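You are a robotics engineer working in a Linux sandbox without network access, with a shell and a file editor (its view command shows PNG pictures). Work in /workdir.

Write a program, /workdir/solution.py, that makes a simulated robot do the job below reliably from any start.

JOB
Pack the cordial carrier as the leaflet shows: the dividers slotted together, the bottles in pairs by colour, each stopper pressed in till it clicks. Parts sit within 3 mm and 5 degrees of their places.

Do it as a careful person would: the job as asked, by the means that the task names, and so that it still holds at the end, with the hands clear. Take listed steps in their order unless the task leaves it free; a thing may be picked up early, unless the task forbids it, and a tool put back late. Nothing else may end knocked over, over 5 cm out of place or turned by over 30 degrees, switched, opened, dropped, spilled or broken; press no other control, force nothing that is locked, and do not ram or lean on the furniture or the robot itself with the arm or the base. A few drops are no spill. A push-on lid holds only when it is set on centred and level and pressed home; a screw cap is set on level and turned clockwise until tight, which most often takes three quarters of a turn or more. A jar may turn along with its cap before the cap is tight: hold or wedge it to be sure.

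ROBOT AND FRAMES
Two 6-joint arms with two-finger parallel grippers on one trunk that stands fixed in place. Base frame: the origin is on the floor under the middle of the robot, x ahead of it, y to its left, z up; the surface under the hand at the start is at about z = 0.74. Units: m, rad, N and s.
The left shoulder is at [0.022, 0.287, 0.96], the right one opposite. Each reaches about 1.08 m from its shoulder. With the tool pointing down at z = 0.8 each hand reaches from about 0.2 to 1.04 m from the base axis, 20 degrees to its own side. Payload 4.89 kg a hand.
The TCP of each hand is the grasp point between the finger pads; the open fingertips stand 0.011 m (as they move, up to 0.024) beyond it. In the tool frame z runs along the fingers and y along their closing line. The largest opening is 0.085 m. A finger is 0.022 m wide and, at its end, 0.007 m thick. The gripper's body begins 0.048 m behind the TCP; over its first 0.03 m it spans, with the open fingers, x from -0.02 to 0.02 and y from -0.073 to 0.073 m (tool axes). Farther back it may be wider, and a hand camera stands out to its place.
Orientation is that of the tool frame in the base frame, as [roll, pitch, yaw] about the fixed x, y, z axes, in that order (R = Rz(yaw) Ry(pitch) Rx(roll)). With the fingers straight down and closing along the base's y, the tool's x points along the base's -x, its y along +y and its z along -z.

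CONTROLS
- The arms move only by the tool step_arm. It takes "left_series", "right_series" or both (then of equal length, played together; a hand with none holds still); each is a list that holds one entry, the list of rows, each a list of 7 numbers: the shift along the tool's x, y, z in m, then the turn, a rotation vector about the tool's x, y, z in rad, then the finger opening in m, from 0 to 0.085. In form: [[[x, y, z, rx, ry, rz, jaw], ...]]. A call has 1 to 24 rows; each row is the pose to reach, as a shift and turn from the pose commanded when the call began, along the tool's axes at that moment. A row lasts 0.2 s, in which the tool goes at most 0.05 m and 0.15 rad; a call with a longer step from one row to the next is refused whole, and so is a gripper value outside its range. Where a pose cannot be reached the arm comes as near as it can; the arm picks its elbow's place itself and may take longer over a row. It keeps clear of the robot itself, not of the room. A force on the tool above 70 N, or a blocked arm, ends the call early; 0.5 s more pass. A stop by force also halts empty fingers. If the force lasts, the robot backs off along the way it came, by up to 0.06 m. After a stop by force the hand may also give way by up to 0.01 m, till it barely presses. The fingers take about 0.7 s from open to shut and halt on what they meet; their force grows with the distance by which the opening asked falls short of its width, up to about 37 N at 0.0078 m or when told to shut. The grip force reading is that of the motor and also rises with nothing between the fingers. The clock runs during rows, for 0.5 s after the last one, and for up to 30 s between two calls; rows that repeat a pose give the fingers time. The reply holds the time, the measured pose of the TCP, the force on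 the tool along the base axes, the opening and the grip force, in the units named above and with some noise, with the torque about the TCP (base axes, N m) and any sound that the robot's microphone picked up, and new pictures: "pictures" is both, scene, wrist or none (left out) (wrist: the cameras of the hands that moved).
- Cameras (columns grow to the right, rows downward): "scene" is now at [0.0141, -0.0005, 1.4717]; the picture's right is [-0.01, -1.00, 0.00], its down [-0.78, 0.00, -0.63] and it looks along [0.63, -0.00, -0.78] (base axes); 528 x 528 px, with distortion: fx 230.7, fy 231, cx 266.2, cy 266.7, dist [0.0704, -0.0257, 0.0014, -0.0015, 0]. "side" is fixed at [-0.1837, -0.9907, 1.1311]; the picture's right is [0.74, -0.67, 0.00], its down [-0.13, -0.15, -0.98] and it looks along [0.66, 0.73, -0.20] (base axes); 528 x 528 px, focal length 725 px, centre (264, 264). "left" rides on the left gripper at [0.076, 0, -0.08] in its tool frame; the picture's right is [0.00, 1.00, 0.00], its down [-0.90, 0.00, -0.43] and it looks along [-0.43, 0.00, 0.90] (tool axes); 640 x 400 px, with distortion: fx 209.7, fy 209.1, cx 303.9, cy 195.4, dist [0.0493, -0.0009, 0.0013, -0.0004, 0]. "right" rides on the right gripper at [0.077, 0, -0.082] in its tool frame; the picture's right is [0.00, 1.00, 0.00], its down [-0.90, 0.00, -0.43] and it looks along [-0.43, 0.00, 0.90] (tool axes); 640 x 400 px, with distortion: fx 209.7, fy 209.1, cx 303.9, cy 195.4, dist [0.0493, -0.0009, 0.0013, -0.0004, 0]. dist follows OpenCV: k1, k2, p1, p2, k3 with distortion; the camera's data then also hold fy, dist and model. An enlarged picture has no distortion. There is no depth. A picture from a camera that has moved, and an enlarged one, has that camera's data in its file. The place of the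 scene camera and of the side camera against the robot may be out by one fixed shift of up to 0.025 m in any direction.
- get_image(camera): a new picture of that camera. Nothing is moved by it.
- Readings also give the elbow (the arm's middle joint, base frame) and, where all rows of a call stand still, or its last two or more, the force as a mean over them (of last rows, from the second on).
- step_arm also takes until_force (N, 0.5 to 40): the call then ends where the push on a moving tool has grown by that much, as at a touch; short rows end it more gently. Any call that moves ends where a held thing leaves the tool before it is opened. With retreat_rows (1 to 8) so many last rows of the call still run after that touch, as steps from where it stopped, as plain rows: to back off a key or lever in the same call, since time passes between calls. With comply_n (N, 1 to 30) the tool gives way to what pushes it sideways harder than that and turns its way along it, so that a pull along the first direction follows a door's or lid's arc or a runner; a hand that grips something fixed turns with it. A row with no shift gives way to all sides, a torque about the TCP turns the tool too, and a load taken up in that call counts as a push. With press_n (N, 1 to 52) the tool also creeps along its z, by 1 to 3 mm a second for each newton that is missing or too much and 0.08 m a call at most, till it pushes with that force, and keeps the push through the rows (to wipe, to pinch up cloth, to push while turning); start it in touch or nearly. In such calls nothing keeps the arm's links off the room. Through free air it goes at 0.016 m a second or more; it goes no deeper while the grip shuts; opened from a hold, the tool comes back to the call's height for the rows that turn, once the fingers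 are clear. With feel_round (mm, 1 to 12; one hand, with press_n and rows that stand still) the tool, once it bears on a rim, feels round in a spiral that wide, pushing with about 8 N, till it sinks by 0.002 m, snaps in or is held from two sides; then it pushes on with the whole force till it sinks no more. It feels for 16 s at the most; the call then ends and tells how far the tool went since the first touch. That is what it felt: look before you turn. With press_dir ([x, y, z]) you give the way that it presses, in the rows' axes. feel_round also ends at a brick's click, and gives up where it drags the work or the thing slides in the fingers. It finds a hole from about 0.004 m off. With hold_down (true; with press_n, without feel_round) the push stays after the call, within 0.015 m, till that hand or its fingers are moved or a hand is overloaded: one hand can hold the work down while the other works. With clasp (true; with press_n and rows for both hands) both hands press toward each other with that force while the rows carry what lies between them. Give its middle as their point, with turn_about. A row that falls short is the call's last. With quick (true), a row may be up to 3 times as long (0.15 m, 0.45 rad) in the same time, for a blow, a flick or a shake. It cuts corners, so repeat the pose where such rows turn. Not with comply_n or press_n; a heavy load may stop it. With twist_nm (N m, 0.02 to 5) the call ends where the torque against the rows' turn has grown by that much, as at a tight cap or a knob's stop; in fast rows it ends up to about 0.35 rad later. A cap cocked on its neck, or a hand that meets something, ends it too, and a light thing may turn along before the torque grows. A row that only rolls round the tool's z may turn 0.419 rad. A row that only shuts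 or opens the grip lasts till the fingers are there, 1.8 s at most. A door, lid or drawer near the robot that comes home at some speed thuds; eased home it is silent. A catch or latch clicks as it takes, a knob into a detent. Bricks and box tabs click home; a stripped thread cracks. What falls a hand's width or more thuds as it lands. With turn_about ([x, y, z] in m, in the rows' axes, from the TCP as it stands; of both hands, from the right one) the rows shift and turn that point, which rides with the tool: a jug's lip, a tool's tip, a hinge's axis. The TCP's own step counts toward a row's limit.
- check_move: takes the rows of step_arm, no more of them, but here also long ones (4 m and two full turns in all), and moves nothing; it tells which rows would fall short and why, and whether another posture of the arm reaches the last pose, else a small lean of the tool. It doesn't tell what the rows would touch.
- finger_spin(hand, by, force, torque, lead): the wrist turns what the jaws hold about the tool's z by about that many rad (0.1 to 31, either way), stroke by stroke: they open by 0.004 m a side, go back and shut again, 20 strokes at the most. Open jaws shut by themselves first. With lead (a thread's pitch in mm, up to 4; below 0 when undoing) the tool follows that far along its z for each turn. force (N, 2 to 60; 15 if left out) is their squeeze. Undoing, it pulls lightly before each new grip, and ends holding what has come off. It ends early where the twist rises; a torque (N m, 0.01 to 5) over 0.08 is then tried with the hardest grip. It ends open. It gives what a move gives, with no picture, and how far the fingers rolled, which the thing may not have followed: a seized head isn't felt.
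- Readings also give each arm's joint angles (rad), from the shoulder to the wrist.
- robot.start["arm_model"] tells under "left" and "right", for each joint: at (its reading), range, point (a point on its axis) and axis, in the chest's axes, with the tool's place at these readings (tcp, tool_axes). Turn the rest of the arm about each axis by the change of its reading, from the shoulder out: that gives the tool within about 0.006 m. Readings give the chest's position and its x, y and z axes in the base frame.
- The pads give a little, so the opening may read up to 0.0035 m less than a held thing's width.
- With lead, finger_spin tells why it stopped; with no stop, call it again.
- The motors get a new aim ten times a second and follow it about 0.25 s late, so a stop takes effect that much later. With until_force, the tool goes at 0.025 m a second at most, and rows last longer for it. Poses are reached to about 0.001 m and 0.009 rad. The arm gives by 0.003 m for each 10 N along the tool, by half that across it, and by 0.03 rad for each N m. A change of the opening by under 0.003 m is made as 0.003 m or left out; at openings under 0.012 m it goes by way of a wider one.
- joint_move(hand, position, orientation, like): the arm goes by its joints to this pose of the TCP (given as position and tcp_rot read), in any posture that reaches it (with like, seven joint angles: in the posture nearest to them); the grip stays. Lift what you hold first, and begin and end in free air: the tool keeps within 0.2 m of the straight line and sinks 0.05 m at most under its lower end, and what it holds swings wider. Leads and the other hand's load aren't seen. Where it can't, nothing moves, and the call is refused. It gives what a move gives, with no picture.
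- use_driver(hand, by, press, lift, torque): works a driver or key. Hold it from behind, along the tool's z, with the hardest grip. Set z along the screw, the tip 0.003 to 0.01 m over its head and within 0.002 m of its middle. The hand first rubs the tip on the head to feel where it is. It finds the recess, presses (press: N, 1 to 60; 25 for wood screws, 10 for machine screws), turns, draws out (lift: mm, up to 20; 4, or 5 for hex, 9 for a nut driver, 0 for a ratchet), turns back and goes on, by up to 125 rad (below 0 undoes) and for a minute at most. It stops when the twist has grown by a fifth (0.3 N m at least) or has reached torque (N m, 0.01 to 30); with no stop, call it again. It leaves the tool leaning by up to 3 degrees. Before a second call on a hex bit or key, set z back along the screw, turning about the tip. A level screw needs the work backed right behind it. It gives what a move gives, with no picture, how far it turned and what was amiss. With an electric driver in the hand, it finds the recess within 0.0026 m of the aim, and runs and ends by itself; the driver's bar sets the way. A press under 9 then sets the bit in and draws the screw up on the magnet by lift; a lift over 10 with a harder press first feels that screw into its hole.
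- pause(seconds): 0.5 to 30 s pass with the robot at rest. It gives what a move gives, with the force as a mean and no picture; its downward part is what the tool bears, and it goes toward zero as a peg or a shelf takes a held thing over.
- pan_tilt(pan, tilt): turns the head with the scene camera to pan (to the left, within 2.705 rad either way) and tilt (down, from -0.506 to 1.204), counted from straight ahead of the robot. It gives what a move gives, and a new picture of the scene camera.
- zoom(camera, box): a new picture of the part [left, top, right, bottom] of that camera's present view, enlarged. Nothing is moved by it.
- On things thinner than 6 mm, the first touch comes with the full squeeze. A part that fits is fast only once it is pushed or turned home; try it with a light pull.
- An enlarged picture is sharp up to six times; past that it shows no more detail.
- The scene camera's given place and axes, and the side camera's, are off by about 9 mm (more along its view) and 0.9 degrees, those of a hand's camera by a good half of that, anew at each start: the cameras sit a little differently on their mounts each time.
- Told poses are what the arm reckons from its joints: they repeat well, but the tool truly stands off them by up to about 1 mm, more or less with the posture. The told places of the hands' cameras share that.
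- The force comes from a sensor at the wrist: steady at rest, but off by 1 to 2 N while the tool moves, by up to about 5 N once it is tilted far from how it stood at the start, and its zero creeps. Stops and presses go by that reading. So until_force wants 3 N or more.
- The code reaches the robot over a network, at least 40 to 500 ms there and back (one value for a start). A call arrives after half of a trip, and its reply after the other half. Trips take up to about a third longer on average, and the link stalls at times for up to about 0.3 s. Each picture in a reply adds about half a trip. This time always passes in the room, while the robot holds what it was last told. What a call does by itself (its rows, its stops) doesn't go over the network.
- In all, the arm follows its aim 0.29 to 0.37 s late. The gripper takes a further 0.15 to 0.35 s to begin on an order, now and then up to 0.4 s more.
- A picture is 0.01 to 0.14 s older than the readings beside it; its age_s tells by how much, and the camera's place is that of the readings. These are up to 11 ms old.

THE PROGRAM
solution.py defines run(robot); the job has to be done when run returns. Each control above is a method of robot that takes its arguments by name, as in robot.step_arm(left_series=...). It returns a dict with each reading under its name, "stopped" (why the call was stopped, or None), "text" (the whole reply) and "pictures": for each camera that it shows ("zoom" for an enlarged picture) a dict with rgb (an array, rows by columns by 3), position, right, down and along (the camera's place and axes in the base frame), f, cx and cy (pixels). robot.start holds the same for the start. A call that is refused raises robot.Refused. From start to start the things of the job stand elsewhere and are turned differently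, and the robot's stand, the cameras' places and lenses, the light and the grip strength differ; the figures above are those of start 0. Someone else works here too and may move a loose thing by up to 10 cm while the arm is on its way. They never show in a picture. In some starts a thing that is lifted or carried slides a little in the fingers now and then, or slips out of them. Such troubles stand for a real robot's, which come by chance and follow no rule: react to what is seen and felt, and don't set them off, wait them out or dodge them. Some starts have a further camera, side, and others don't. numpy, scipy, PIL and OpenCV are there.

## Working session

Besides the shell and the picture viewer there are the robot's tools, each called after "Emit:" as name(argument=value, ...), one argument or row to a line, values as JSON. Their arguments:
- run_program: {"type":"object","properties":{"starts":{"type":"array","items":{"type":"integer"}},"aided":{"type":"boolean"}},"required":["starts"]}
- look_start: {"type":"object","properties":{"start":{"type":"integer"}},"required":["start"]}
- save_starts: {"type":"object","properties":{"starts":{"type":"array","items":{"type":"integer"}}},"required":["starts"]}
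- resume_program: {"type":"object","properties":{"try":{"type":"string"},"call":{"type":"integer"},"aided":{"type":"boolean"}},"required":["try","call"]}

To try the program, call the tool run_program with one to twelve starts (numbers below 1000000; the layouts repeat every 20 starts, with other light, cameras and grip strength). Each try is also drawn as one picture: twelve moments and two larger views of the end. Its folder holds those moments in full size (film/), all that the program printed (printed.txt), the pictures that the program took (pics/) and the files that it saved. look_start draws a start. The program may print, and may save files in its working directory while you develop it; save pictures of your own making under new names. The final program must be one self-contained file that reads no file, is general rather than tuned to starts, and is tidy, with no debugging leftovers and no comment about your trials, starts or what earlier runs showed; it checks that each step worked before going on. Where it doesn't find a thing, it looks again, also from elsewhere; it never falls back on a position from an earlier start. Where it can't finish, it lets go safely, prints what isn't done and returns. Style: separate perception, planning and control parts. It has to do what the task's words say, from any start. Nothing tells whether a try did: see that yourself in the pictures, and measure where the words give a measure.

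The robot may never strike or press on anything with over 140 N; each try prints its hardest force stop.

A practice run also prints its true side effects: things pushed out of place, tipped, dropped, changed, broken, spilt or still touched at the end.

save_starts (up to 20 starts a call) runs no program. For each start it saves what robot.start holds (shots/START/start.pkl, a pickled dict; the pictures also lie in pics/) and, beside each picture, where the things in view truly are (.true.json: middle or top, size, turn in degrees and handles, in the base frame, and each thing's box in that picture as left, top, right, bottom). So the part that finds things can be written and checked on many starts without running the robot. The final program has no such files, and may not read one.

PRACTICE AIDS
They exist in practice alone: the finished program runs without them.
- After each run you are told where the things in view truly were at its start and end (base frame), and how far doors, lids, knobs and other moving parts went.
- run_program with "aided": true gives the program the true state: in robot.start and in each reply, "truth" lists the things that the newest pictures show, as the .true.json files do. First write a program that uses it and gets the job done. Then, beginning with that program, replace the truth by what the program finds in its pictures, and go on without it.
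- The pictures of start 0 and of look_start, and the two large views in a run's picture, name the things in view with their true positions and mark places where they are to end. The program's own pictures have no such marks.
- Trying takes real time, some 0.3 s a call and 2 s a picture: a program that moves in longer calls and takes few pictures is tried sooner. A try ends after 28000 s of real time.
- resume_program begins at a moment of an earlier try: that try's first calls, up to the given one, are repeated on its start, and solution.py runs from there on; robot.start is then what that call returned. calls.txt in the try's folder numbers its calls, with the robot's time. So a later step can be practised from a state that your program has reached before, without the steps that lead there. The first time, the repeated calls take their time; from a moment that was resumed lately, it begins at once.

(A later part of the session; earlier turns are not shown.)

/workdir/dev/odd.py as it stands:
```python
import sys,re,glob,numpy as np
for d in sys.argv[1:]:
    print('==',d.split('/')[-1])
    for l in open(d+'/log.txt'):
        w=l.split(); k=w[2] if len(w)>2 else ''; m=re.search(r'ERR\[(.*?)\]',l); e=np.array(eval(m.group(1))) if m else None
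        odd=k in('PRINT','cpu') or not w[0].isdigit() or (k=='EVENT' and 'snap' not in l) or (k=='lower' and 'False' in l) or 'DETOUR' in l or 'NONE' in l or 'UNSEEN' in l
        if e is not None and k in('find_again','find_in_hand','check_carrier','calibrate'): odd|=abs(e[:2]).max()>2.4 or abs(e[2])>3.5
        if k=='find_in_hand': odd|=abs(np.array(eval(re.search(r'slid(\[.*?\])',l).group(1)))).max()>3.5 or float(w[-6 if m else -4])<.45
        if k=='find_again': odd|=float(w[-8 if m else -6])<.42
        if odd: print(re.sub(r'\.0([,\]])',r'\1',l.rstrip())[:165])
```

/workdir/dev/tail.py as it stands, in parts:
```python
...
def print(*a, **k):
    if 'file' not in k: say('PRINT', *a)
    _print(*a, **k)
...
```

```bash
cd /workdir && python dev/odd.py runs/011_start{13,1,3,8,19} | cut -c1-150; grep -c "lower False" runs/011*/log.txt
```

```text
== 011_start13
158 235 find_in_hand short  0.78 [671.4,-19.5,923.6] t1 ERR[1.4,2.5,-1.4] T0 slid[2.1,-0.8,-0.9][0.3,-1.3,0.2]
164 245 lower False [-0.2,-0.3,53.4]
179 267 lower False [0,-0.1,57.5]
228 353 find_again yellow 0.72 [584.9,374.7,809.3] t0 ERR[-0.1,2.7,-0.7] T0 moved[-0.4,0.5,0.2] fill 0.83
239 370 find_in_hand yellow 0.76 [701.4,63.9,997.6] t0 ERR[-0.6,2.9,-0.4] T0 slid[0.8,0.5,0.2][0,0.2,-0.1]
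267 414 find_in_hand yellow 0.78 [630.8,64.7,998.1] t0 ERR[0.8,2.7,-0.9] T0 slid[0,0.5,-0][-0,0.5,0.1]
284 444 find_again red bo 0.70 [692.3,237.7,808.6] t0 ERR[0.3,2.7,-1.4] T0 moved[-0,0.8,0.3] fill 0.66
295 461 find_in_hand red bo 0.75 [698.5,7.2,998.6] t0 ERR[0.5,3.2,-1.4] T0 slid[0.3,-0.2,0.2][0,0.4,-0.3]
309 486 find_again red bo 0.75 [599.8,275.8,809.7] t0 ERR[-0.2,2.8,-0.3] T0 moved[0.2,0.7,0] fill 0.64
321 504 find_in_hand red bo 0.75 [630.6,8,998] t1 ERR[-0.4,3,-1] T0 slid[0.4,-0.1,-0.5][-0,-0.2,-0.3]
325 509 find_in_hand red bo 0.72 [629.8,9,907.4] t0 ERR[-0.2,3,-0.6] T1 slid[0.1,0,-0.1][-0,0.4,0]
335 530 find_again purple 0.63 [687.8,136.5,810.1] t0 ERR[-0.2,2.5,0.1] T0 moved[0.6,0.5,-0] fill 0.63
347 548 find_in_hand purple 0.75 [698.8,-48.1,997.7] t0 ERR[-0.2,2.9,-0.3] T0 slid[0.2,-0.1,-0][-0,-0.1,-0.2]
363 577 find_again purple 0.65 [748,356.9,808.7] t0 ERR[0,2.9,-1.3] T0 moved[-0,0.8,0.1] fill 0.60
374 595 find_in_hand purple 0.74 [627.4,-47.2,1000.2] t0 ERR[0.4,2.8,-0.8] T0 slid[0.5,-0.4,1.4][-0,0.1,-0.3]
378 600 find_in_hand purple 0.73 [627.5,-48.3,907.3] t0 ERR[0.5,2.7,-0.7] T0 slid[0.1,0.2,-0.8][-0,0.1,-0.2]
510 850 check_carrier carrie 0.81 [664.3,8.8,786] t0 ERR[-0.7,2.8,-0] T0[-0.4]
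542 906 check_carrier carrie 0.84 [664.5,8.9,786] t0 ERR[-0.5,2.9,-0] T0[-0.4]
562 937 plan_step stopper of the near purple bottle right DETOUR [-3,-2,0]>[60,-0,0] cost 7.6
610 1032 check_carrier carrie 0.79 [665.3,9.2,786] t0 ERR[0.3,3.2,-0] T0[-0.8]
611 1032 find_in_hand stoppe 0.43 [638.1,-46.1,947.5] t1 ERR[0.1,2.9,0.5] T3 slid[-0.1,1,-0.7][-0.5,-1.3,0.2]
614 1035 find_in_hand stoppe 0.47 [636.6,-46.3,918.9] t1 ERR[0.6,2.7,-0.1] T2 slid[0.1,-0.4,-0.3][-0.4,0.4,0.2]
615 1035 find_again purple 0.75 [635.9,-46.7,817.7] t0 ERR[-0.1,3.3,-0.3] T0 moved[-0.6,-0.4,-0.2] fill 0.60
632 1071 PRINT The carrier is packed.
632 1071 cpu 106
== 011_start1
133 234 lower False [-0.1,0.3,55]
148 259 lower False [0.1,-0.6,60]
319 597 find_again purple 0.69 [852.6,348,810.1] t0 ERR[2.6,0,0.1] T0 moved[0.8,-0.2,0.2] fill 0.62
549 1054 plan_step stopper of the near purple bottle right DETOUR [2,10,0]>[-120,10,0] cost 10.6
601 1162 find_in_hand stoppe 0.48 [795.5,-98.9,951.1] t0 ERR[2.5,0.1,1.1] T1 slid[-0,-0.3,0.4][-0,-0,0]
604 1167 find_in_hand stoppe 0.54 [794.6,-98.9,920] t0 ERR[2.6,-0.9,1] T0 slid[0.3,0.1,-0][0,-0.4,-0]
627 1215 PRINT The carrier is packed.
627 1215 cpu 94
== 011_start3
125 186 EVENT [] stopped in row 5 (right hand): the held thing left the tool; the commanded pose is now the measured one
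125 186 PRINT left short divider: the short divider slipped out of the fingers
599 1030 lower False [-0.2,0.2,12.3]
604 1037 lower False [0.2,0.4,13.2]
627 1078 PRINT The carrier is packed.
627 1078 cpu 121
== 011_start8
568 1023 PRINT The carrier is packed.
568 1023 cpu 108
== 011_start19
216 416 plan_step near yellow bottle left DETOUR [91,46,0]>[30,-45,0] cost 10.7
436 874 find_in_hand stoppe 0.53 [846.5,6.7,948.9] t1 ERR[-2.5,0.7,0.9] T0 slid[0,-0.2,0.6][-0,-0.8,0]
439 878 find_in_hand stoppe 0.58 [849.4,6.1,920.8] t0 ERR[-2.6,0.1,1.8] T1 slid[-0.1,0.3,0.6][-0,-0.4,0.1]
588 1190 PRINT The carrier is packed.
588 1190 cpu 113
runs/011_start1/log.txt:2
runs/011_start13/log.txt:2
runs/011_start19/log.txt:0
runs/011_start2/log.txt:0
runs/011_start3/log.txt:2
runs/011_start5/log.txt:0
runs/011_start8/log.txt:0
runs/011_start9/log.txt:0
```

```bash
cd /workdir && python dev/odd.py runs/011_start{2,5,9} | cut -c1-150 | uniq -f2
```

```text
== 011_start2
463 771 plan_step stopper of the near yellow bottle right DETOUR [-2,10,0]>[-60,10,0] cost 8.7 (3s)
501 847 find_again stoppe 0.00 [752.2,167.4,765] t90 ERR[-64.8,80.4,1] T90 moved[3,1.5,0] fill 0.00
501 847 PRINT stopper of the near yellow bottle: the stopper is no longer where it was
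502 848 PRINT stopper of the near yellow bottle: the left hand fell short of its aim
509 856 PRINT Giving up: the left hand fell short of its aim
511 863 PRINT Not done: stopper of the near yellow bottle, stopper of the near red bottle, stopper of the near purple bottle
511 863 cpu 80
== 011_start5
198 342 find_again yellow 0.61 [638,163.2,809.3] t0 ERR[1,-2.8,-0.7] T0 moved[0.3,-0.6,0.1] fill 0.82
223 388 find_again yellow 0.68 [660.4,337.2,810.2] t0 ERR[0.4,-2.8,0.2] T0 moved[-0.5,-0.5,-0] fill 0.78
240 414 find_in_hand yellow 0.72 [684.4,56.3,908.7] t0 ERR[-0.6,-2.7,0.7] T0 slid[-0,-0.4,0.5][0,-0.3,0.2]
252 439 find_again red bo 0.61 [661.4,252.5,808.6] t0 ERR[1.4,-2.5,-1.4] T0 moved[0.6,-1,0.1] fill 0.58
264 459 find_in_hand red bo 0.67 [753.5,0.4,998.8] t1 ERR[0.5,-2.6,-1.2] T0 slid[-0.2,0.1,1][0,0.3,0.4]
278 487 find_again red bo 0.64 [807.1,235.3,809.5] t0 ERR[1.1,-2.7,-0.5] T0 moved[0.5,-0.5,0.1] fill 0.61
292 509 find_in_hand red bo 0.67 [685.2,0.2,998.6] t0 ERR[0.2,-2.8,-0.4] T0 slid[-0.4,0.9,-0.2][0,0.1,0.4]
296 514 find_in_hand red bo 0.67 [684.2,0.4,909.5] t0 ERR[0.2,-2.6,-0.5] T0 slid[-0.2,-0.7,0.7][-0,-0.1,0.1]
306 537 find_again purple 0.56 [771,167.1,808.5] t0 ERR[1,-2.9,-1.5] T0 moved[-0,-0.6,0.1] fill 0.65
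319 557 find_in_hand purple 0.65 [755,-55,999.8] t0 ERR[1,-3,-1.2] T0 slid[-0.4,0,0.5][-0,0.1,0.4]
323 563 find_in_hand purple 0.63 [756.3,-54.9,907.1] t0 ERR[0.3,-2.9,-0.9] T0 slid[-0.3,-0,-0.2][-0,0.5,0.1]
350 614 find_in_hand purple 0.65 [686.8,-56.1,999.1] t1 ERR[0.8,-3.1,-0.9] T0 slid[-0.3,0.3,-0.2][0,0.5,0.6]
354 620 find_in_hand purple 0.67 [685.6,-55.5,908.4] t0 ERR[0.6,-2.5,-0.6] T1 slid[-0.5,0.2,0.5][0,-0.1,0.2]
404 728 find_again stoppe 0.79 [694,-382.5,764.5] t0 ERR[0,-2.5,-0.5] T0 moved[0.4,-0.2,0.4] fill 0.89
446 807 check_carrier carrie 0.88 [720.4,0.5,786.2] t0 ERR[0.4,-2.5,0.2] T0[0.4]
481 870 check_carrier carrie 0.94 [720.5,0.5,786.2] t0 ERR[0.5,-2.5,0.2] T0[0.4]
538 975 plan_step stopper of the near purple bottle NONE
538 975 PRINT stopper of the near purple bottle: no stopper that could be taken is in sight
552 999 plan_step stopper of the near purple bottle NONE
552 999 PRINT stopper of the near purple bottle: no stopper that could be taken is in sight
564 1019 plan_step stopper of the near purple bottle NONE
564 1019 PRINT stopper of the near purple bottle: no stopper that could be taken is in sight
576 1041 plan_step stopper of the near purple bottle NONE
576 1041 PRINT stopper of the near purple bottle: no stopper that could be taken is in sight
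588 1061 plan_step stopper of the near purple bottle NONE
588 1061 PRINT stopper of the near purple bottle: no stopper that could be taken is in sight
600 1082 plan_step stopper of the near purple bottle NONE
600 1082 PRINT stopper of the near purple bottle: no stopper that could be taken is in sight
612 1103 plan_step stopper of the near purple bottle NONE
612 1103 PRINT stopper of the near purple bottle: no stopper that could be taken is in sight
624 1124 plan_step stopper of the near purple bottle NONE
624 1124 PRINT stopper of the near purple bottle: no stopper that could be taken is in sight
636 1145 plan_step stopper of the near purple bottle NONE
636 1145 PRINT stopper of the near purple bottle: no stopper that could be taken is in sight
638 1153 PRINT Not done: stopper of the near purple bottle
638 1153 cpu 119
== 011_start9
255 434 find_in_hand red bo 0.67 [806.7,54.4,998.5] t1 ERR[2.7,-0.6,-0.5] T0 slid[0.4,0.7,-1.1][-0,0.8,-0]
542 967 PRINT stopper of the near purple bottle: there is no clear way for the right hand
542 967 PRINT Giving up: there is no clear way for the right hand
542 967 PRINT The hands are not parked: there is no clear way for the right hand
542 967 PRINT Not done: stopper of the near purple bottle
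542 967 cpu 101
```

```bash
cd /workdir && awk '$1>=110 && $1<=195' runs/011_start13/log.txt | cut -c1-170; grep calibrate runs/011_start13/log.txt | cut -c1-150; awk '$1>=120 && $1<=165' runs/011_start1/log.txt | cut -c1-170
```

```text
114 157 examine purple 0.38 [748.0,356.1,808.6] t0 ERR[0.0,2.1,-1.4] T0
114 157 survey left {'short ': 2, 'handle': 1, 'stoppe': 6, 'yellow': 2, 'purple': 2, 'red bo': 2} clutter 1 (8s)
114 157 plan_step left short divider right [0.0,-0.0,0.0]>[0.0,-0.0,0.0] cost 0.4 
120 171 find_again short  0.92 [639.6,-149.4,782.7] t0 ERR[-0.4,0.6,0.7] T0 moved[-0.1,-0.8,0.0] fill 0.91 
128 186 check_carrier carrie 0.80 [669.4,6.9,786.0] t0 ERR[-0.6,1.9,-0.0] T0[0.2] 
131 188 find_in_hand short  0.82 [671.4,35.1,922.4] t0 ERR[1.4,2.1,-1.6] T0 slid[1.5,-0.5,-2.1][0.4,-0.3,0.4] 
134 194 check_carrier carrie 0.79 [669.6,6.4,786.0] t0 ERR[-0.4,1.4,-0.0] T0[0.3] 
140 207 lower True [0.9,-0.6,-1.4] 
142 210 plan_step right short divider right [0.0,-0.0,0.0]>[0.0,-0.0,0.0] cost 0.1 
146 216 find_again short  0.91 [639.6,-209.2,781.7] t0 ERR[-0.4,0.8,-0.3] T0 moved[-0.3,-0.9,-0.0] fill 0.88 
155 232 check_carrier carrie 0.81 [668.6,7.1,786.0] t0 ERR[-0.4,2.1,-0.0] T0[0.2] 
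158 235 find_in_hand short  0.78 [671.4,-19.5,923.6] t1 ERR[1.4,2.5,-1.4] T0 slid[2.1,-0.8,-0.9][0.3,-1.3,0.2] 
161 240 check_carrier carrie 0.89 [668.6,7.1,786.0] t0 ERR[-0.4,2.1,-0.0] T0[0.2] 
164 245 lower False [-0.2,-0.3,53.4] 
170 253 find_in_hand short  0.79 [668.8,-19.3,880.2] t0 ERR[1.8,1.7,-1.8] T1 slid[0.1,-0.1,-0.1][0.0,0.2,-0.1] 
174 259 check_carrier carrie 0.87 [668.1,7.3,786.0] t0 ERR[-0.9,2.3,-0.0] T0[0.1] 
179 267 lower False [0.0,-0.1,57.5] 
185 274 find_in_hand short  0.76 [667.9,-19.0,881.1] t3 ERR[1.9,2.0,-0.9] T5 slid[-1.0,0.1,0.6][0.1,3.5,0.0] 
189 280 check_carrier carrie 0.90 [666.8,6.7,786.0] t0 ERR[-0.2,1.7,-0.0] T0[-0.4] 
192 290 lower True [0.2,0.8,0.7] 
194 294 plan_step handle divider right [90.0,-0.0,0.0]>[90.0,-0.0,0.0] cost 1.1 
32 47 calibrate right carrie 0.84 [669.7,6.8,786.0] t0 [0.2,-0.0,0.0] mount [-1.8,2.7,5.9] drift [0.0,0.0,0.0] mat [689.5,10.9,751.0] 
90 128 calibrate left carrie 0.84 [669.7,6.8,786.0] t0 [0.2,-0.0,0.0] mount [9.1,0.1,-5.8] drift [0.4,-3.1,0.8] mat [689.5,10.9,751.0] 
125 219 check_carrier carrie 0.83 [821.4,-45.0,787.1] t0 ERR[1.4,0.0,1.1] T0[-0.0] 
128 223 find_in_hand short  0.84 [822.9,-17.1,927.3] t1 ERR[1.9,-0.1,1.3] T0 slid[0.1,-1.3,1.1][0.1,-0.5,0.3] 
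131 229 check_carrier carrie 0.85 [820.9,-44.8,787.1] t0 ERR[0.9,0.2,1.1] T0[-0.0] 
133 234 lower False [-0.1,0.3,55.0] 
139 242 find_in_hand short  0.78 [821.5,-16.0,881.5] t0 ERR[1.5,0.0,1.5] T1 slid[-0.1,-0.2,-0.4][0.0,0.1,-0.0] 
143 250 check_carrier carrie 0.87 [822.4,-44.4,787.1] t0 ERR[1.4,0.6,1.1] T0[-0.4] 
148 259 lower False [0.1,-0.6,60.0] 
154 267 find_in_hand short  0.78 [822.9,-15.1,881.6] t0 ERR[1.9,-0.1,1.6] T1 slid[-0.0,0.4,0.4][-0.2,0.1,-0.2] 
158 274 check_carrier carrie 0.87 [822.4,-44.5,787.1] t0 ERR[1.4,0.5,1.1] T0[-0.5] 
162 287 lower True [0.4,0.3,0.5] 
164 290 plan_step right short divider right [-0.0,-0.0,0.0]>[-0.0,-0.0,0.0] cost 0.1 
```

```bash
cd /workdir && python dev/calls.py 011_start2 496 504 j | cut -c1-200; awk '$1>=490 && $1<=502' runs/011_start2/log.txt | cut -c1-170;  echo; awk '$1>=525' runs/011_start9/log.txt | cut -c1-170 | head -5; python dev/calls.py 011_start9 533 541 | cut -c1-130; echo;  awk '$1>=536 && $1<=552' runs/011_start5/log.txt | cut -c1-170; grep "examine stop" runs/011_start5/log.txt | head -8
```

```text
496 r 6  aim [ 0.4  -0.56  1.08] [0. 0. 0.] err [-0.1  0.  -0.1] 0.3 w85 F [-0.  1. -1.] [-0.77 -0.35  0.    2.02  1.66  1.57 -0.77]  ["right joints allow a turn about the tool's z of: [3.665, -2.269]
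497 l 19  aim [0.697 0.153 1.079] [-59.8  40.2   0. ] err [-0.3 -0.3  0.2] 0.1 w38 F [-1.  0.  1.] [ 0.35  0.98  0.    0.27  0.68  2.   -0.57]  ["left joints allow a turn about the tool's z of: [2.443
498 l 10  aim [0.77  0.127 0.816] [-59.8  40.2  -0. ] err [ 0.1  1.1 -0.1] 0.1 w38 F [-1. -0.  0.] [ 0.35  1.32  0.    0.28  1.02  2.   -0.57]  ["left joints allow a turn about the tool's z of: [2.443
499 l 2  aim [0.77  0.128 0.815] [-59.8  40.3   0. ] err [0.  0.  0.3] 0.1 w38 F [-2. -0.  1.] [ 0.35  1.32  0.    0.28  1.03  2.   -0.57]  ["left joints allow a turn about the tool's z of: [2.443, -3
500 zoom {'camera': 'left', 'box': [249, 176, 360, 245]}
501 l 6  aim [0.785 0.102 0.85 ] [-59.8  40.2   0. ] err [-10.5  17.1 -23.7] 0.1 w38 F [-2.  0.  1.] [ 0.35  1.42  0.    0.03  0.88  2.   -0.56]  ['left hand out of reach, approached as far as the arm
502 l 6  aim [0.789 0.095 0.861] [-59.8  40.1   0.1] err [-14.7  24.2 -31.1] 0.5 w38 F [-1. -1.  1.] [ 0.35  1.4   0.    0.07  0.9   2.   -0.56]  ['left hand out of reach, approached as far as the arm
503 l 6  aim [0.788 0.094 0.864] [-59.4  39.9   0.6] err [-14.3  24.1 -33. ] 0.1 w38 F [-1.  0.  1.] [ 0.36  1.41  0.    0.06  0.9   2.   -0.56]  ['left hand out of reach, approached as far as the arm
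504 l 6  aim [0.788 0.093 0.866] [-59.5  39.8   0.6] err [-14.5  23.2 -32.6] 0.2 w38 F [-1.  1.  0.] [ 0.36  1.42  0.    0.02  0.88  1.99 -0.56]  ['left hand out of reach, approached as far as the arm
494 829 examine stoppe 0.72 [749.2,165.9,765.0] t90 ERR[0.2,0.9,2.0] T90
494 829 plan_step stopper of the near yellow bottle left [-60.0,40.0,0.0]>[-45.0,-50.0,0.0] cost 8.8 
501 847 find_again stoppe 0.00 [752.2,167.4,765.0] t90 ERR[-64.8,80.4,1.0] T90 moved[3.0,1.5,0.0] fill 0.00 
501 847 PRINT stopper of the near yellow bottle: the stopper is no longer where it was
502 848 PRINT stopper of the near yellow bottle: the left hand fell short of its aim

530 942 EVENT ['heard: snap'] stopped in row 15 (right hand): the force on the tool changed by as much as was asked; the commanded pose now lies on the row's li
530 942 feel True 32 F[-0.5, -0.6, 3.0] 
531 944 plan_step stopper of the near purple bottle right [162.0,56.0,0.0]>[46.0,-50.0,0.0] cost 12.9 
537 956 find_again stoppe 0.60 [630.8,-287.7,755.5] t107 ERR[0.8,-0.7,0.5] T108 moved[-0.7,1.3,0.2] fill 0.83 
542 967 PRINT stopper of the near purple bottle: there is no clear way for the right hand
533 r 3  aim [ 0.577 -0.272  0.961] [162.2  55.5   0. ] err [-0.6  0.7  0.1] 0.3 w0 F [-0.  0. -0.]   ["right joints allow a turn 
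534 r 7  aim [ 0.577 -0.272  0.795] [162.2  55.5   0. ] err [ 0.8  0.1 -0.3] 0.3 w0 F [-1.  0.  1.]   ["right joints allow a turn 
535 r 2  aim [ 0.578 -0.271  0.794] [162.1  55.4  -0.4] err [0. 0. 0.] 0.0 w39 F [-1. -0.  0.]   ["right joints allow a turn about
536 zoom {'camera': 'right', 'box': [253, 173, 363, 242]}
537 r 2  aim [ 0.575 -0.271  0.794] [162.1  56.4  -0.4] err [ 0.5 -0.   0.1] 0.1 w39 F [-1. -0.  0.]   ["right joints allow a turn
538 r 19 7 aim [ 0.611 -0.282  0.769] [162.5  56.6   0.1] err [-1.  -0.2  0.1] 0.2 w39 F [-1.  0.  0.]   ["right joints allow a tu
539 r 2  aim [ 0.611 -0.282  0.769] [162.2  56.5  -0.3] err [-0.1  0.5  0.6] 0.0 w39 F [-1.  0. -0.]   ["right joints allow a turn
540 r 2  aim [ 0.611 -0.281  0.769] [162.2  56.5  -0.3] err [ 0.3 -1.1 -1. ] 0.0 w25 F [-1.  0. -0.]   ["right joints allow a turn
541 r 3  aim [ 0.611 -0.283  0.788] [162.2  56.5  -0.3] err [0.1 1.1 0.4] 0.1 w25 F [-1. -0. -0.]   ["right joints allow a turn ab

537 973 EVENT ['heard: snap'] stopped in row 15 (right hand): the force on the tool changed by as much as was asked; the commanded pose now lies on the row's li
537 973 feel True 32 F[-0.3, -0.2, 3.5] 
538 975 plan_step stopper of the near purple bottle NONE 
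538 975 PRINT stopper of the near purple bottle: no stopper that could be taken is in sight
546 989 search stopper 0.56 
552 999 examine stoppe 0.68 [577.0,-298.0,750.7] t66 ERR[0.0,-2.0,-0.3] T67
552 999 survey right {'stoppe': 1} clutter 0 
552 999 plan_step stopper of the near purple bottle NONE 
552 999 PRINT stopper of the near purple bottle: no stopper that could be taken is in sight
56 81 examine stoppe 0.49 [559.3,-382.0,752.9] t0 ERR[-0.7,-2.0,-1.1] T0
56 81 examine stoppe 0.68 [577.0,-297.6,749.7] t66 ERR[-0.0,-1.6,-1.3] T67
56 81 examine stoppe 0.74 [690.0,-293.2,767.4] t0 ERR[0.0,-2.2,-1.6] T0
56 81 examine stoppe 0.54 [693.6,-382.3,764.1] t0 ERR[-0.4,-2.3,-0.9] T0
56 81 examine stoppe 0.59 [702.0,-450.1,751.0] t68 ERR[0.0,-2.1,-0.0] T67
62 93 examine stoppe 0.57 [743.9,-246.1,762.8] t90 ERR[-0.1,-2.1,-0.2] T90
552 999 examine stoppe 0.68 [577.0,-298.0,750.7] t66 ERR[0.0,-2.0,-0.3] T67
564 1019 examine stoppe 0.65 [577.1,-297.9,751.0] t67 ERR[0.1,-1.9,-0.0] T67
```

```bash
cd /workdir && python dev/calls.py 011_start9 541 541 j | cut -c1-260; python dev/calls.py 011_start3 122 126 | cut -c1-130; awk '$1>=125 && $1<=150' runs/011_start3/log.txt | cut -c1-150; (OMP_NUM_THREADS=1 nohup sh -c 'for r in 011_start5 011_start13 011_start1 011_start9 011_start2 011_start3 011_start8 011_start19; do timeout 900 python dev/cases.py $r | tail -1; done' > /tmp/cap.log 2>&1 &); python -c "
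from PIL import Image; im=Image.open('runs/011_start13/film.png'); print(im.size)"; ls runs/011_start13 runs/011_start13/film
```

```text
541 r 3  aim [ 0.611 -0.283  0.788] [162.2  56.5  -0.3] err [0.1 1.1 0.4] 0.1 w25 F [-1. -0. -0.] [ 0.17  0.87  0.    2.26  4.07  1.96 -2.86]  ["right joints allow a turn about the tool's z of: [5.934, -0.175]"]
122 r 2  aim [ 0.59  -0.101  0.816] [ 0.1  0.1 -0. ] err [ 0.1 -0.2 -0.1] 0.0 w20 F [-0.  0.  0.]   ["right joints allow a turn ab
123 r 2  aim [ 0.591 -0.101  0.816] [ 0.1  0.1 -0. ] err [0.  0.1 0. ] 0.0 w6 F [0. 1. 0.]   ["right joints allow a turn about the
124 r 5  aim [ 0.591 -0.101  0.846] [ 0.1  0.1 -0. ] err [-0.1  0.1  0.7] 0.0 w0 F [-0. -0. -0.]  stopped in row 5  ["right joints
125 r 7  aim [ 0.59  -0.101  1.036] [ 0.1  0.1 -0. ] err [-0.5 -0.2  0.2] 0.0 w0 F [-0.  0. -1.]   ["right joints allow a turn abo
126 r 3  aim [ 0.634 -0.115  1.036] [-0.  0.  0.] err [ 0.5 -0.3 -0.7] 0.2 w0 F [-1.  0. -0.]   ["right joints allow a turn about 
125 186 EVENT [] stopped in row 5 (right hand): the held thing left the tool; the commanded pose is now the measured one
125 186 PRINT left short divider: the short divider slipped out of the fingers
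132 196 search handle divider 0.37 
132 196 search short divider 0.65 0.58 0.37 0.28 (3s)
142 208 examine short  0.62 [590.5,-160.8,783.1] t0 ERR[0.5,-0.8,1.1] T0
142 208 examine short  0.70 [591.0,-100.5,782.6] t0 ERR[1.0,-0.5,0.6] T0
142 208 examine handle 0.41 [726.1,-180.7,818.0] t0 ERR[1.1,-0.7,-0.0] T0
142 208 search stopper 0.57 0.57 0.54 0.52 0.51 0.51 (5s)
(1280, 1000)
runs/011_start13:
calls.txt
film
film.png
log.pkl
log.txt
pics
printed.txt
solution.py

runs/011_start13/film:
00_0s.png
01_35s.png
02_79s.png
03_124s.png
04_182s.png
05_253s.png
06_353s.png
07_485s.png
08_670s.png
09_784s.png
10_917s.png
11_1071s.png
```

View /workdir/runs/011_start13/film.png

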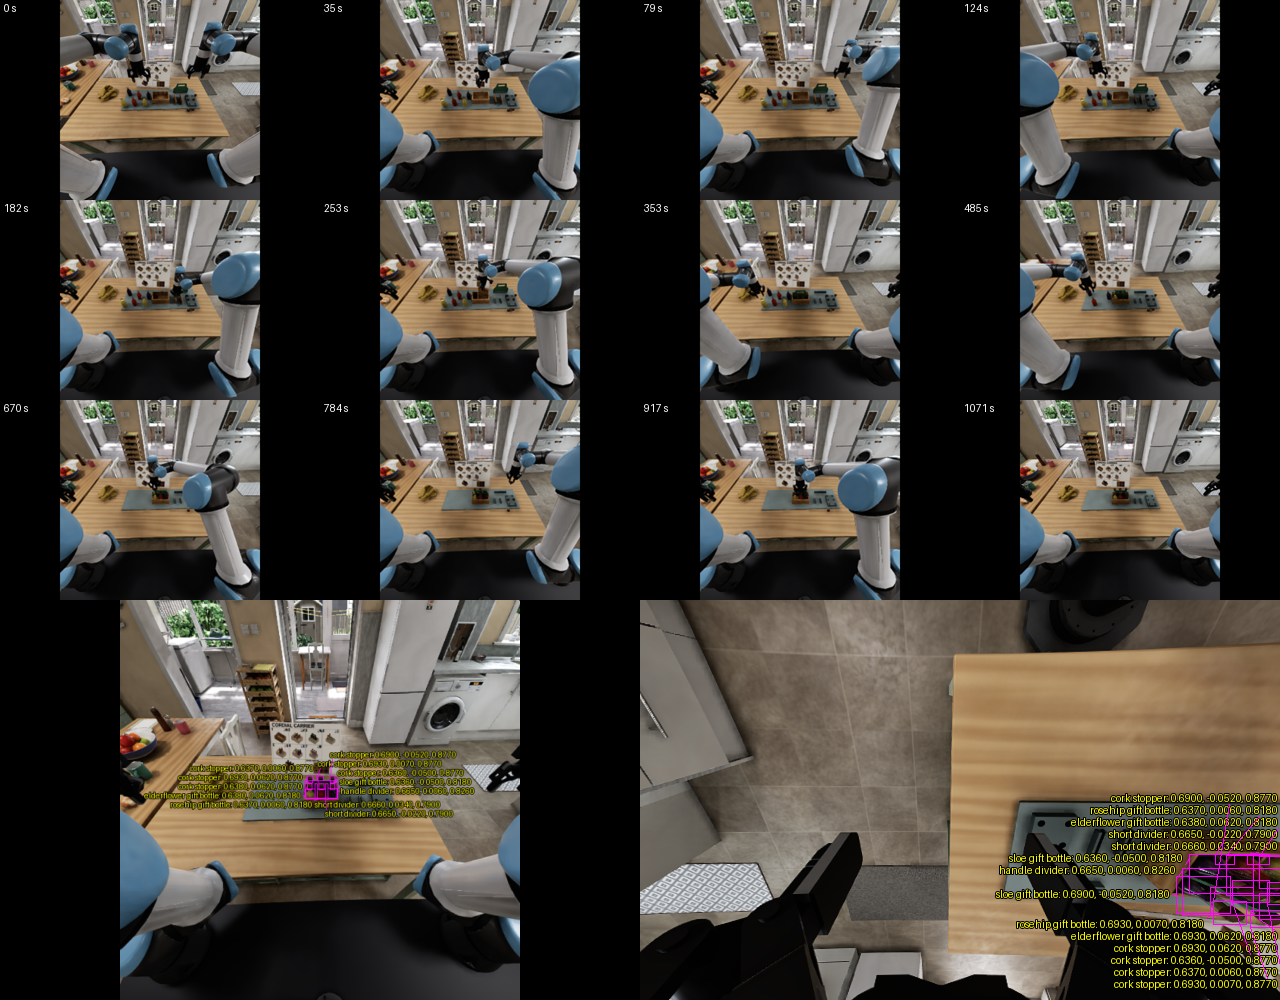

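```bash
cd /workdir && ls && wc -l src/* && cat /tmp/cap.log; ls runs | tail -20; ps aux | grep python | head
```

```text
__pycache__
dev
pics
runs
shots
solution.py
src
start0
tt.py
  143 src/a_geometry.py
  234 src/b_models.py
  434 src/c_perception.py
  334 src/d_planning.py
  168 src/e_control.py
  403 src/f_job.py
 1716 total
008_start9
009_start0
009_start11
009_start7
010_start0
010_start12
010_start18
010_start19
010_start2
010_start4
010_start5
010_start9
011_start1
011_start13
011_start19
011_start2
011_start3
011_start5
011_start8
011_start9
agent     4399  0.0  0.1   5260  4160 ?        S    04:19   0:00 sh -c for r in 011_start5 011_start13 011_start1 011_start9 011_start2 011_start3 011_start8 011_start19; do timeout 900 python dev/cases.py $r | tail -1; done
agent     4401  0.0  0.0   7696  3184 ?        S    04:19   0:00 timeout 900 python dev/cases.py 011_start5
agent     4430  0.0  0.0   4320  2656 ?        S    04:20   0:00 grep python
```

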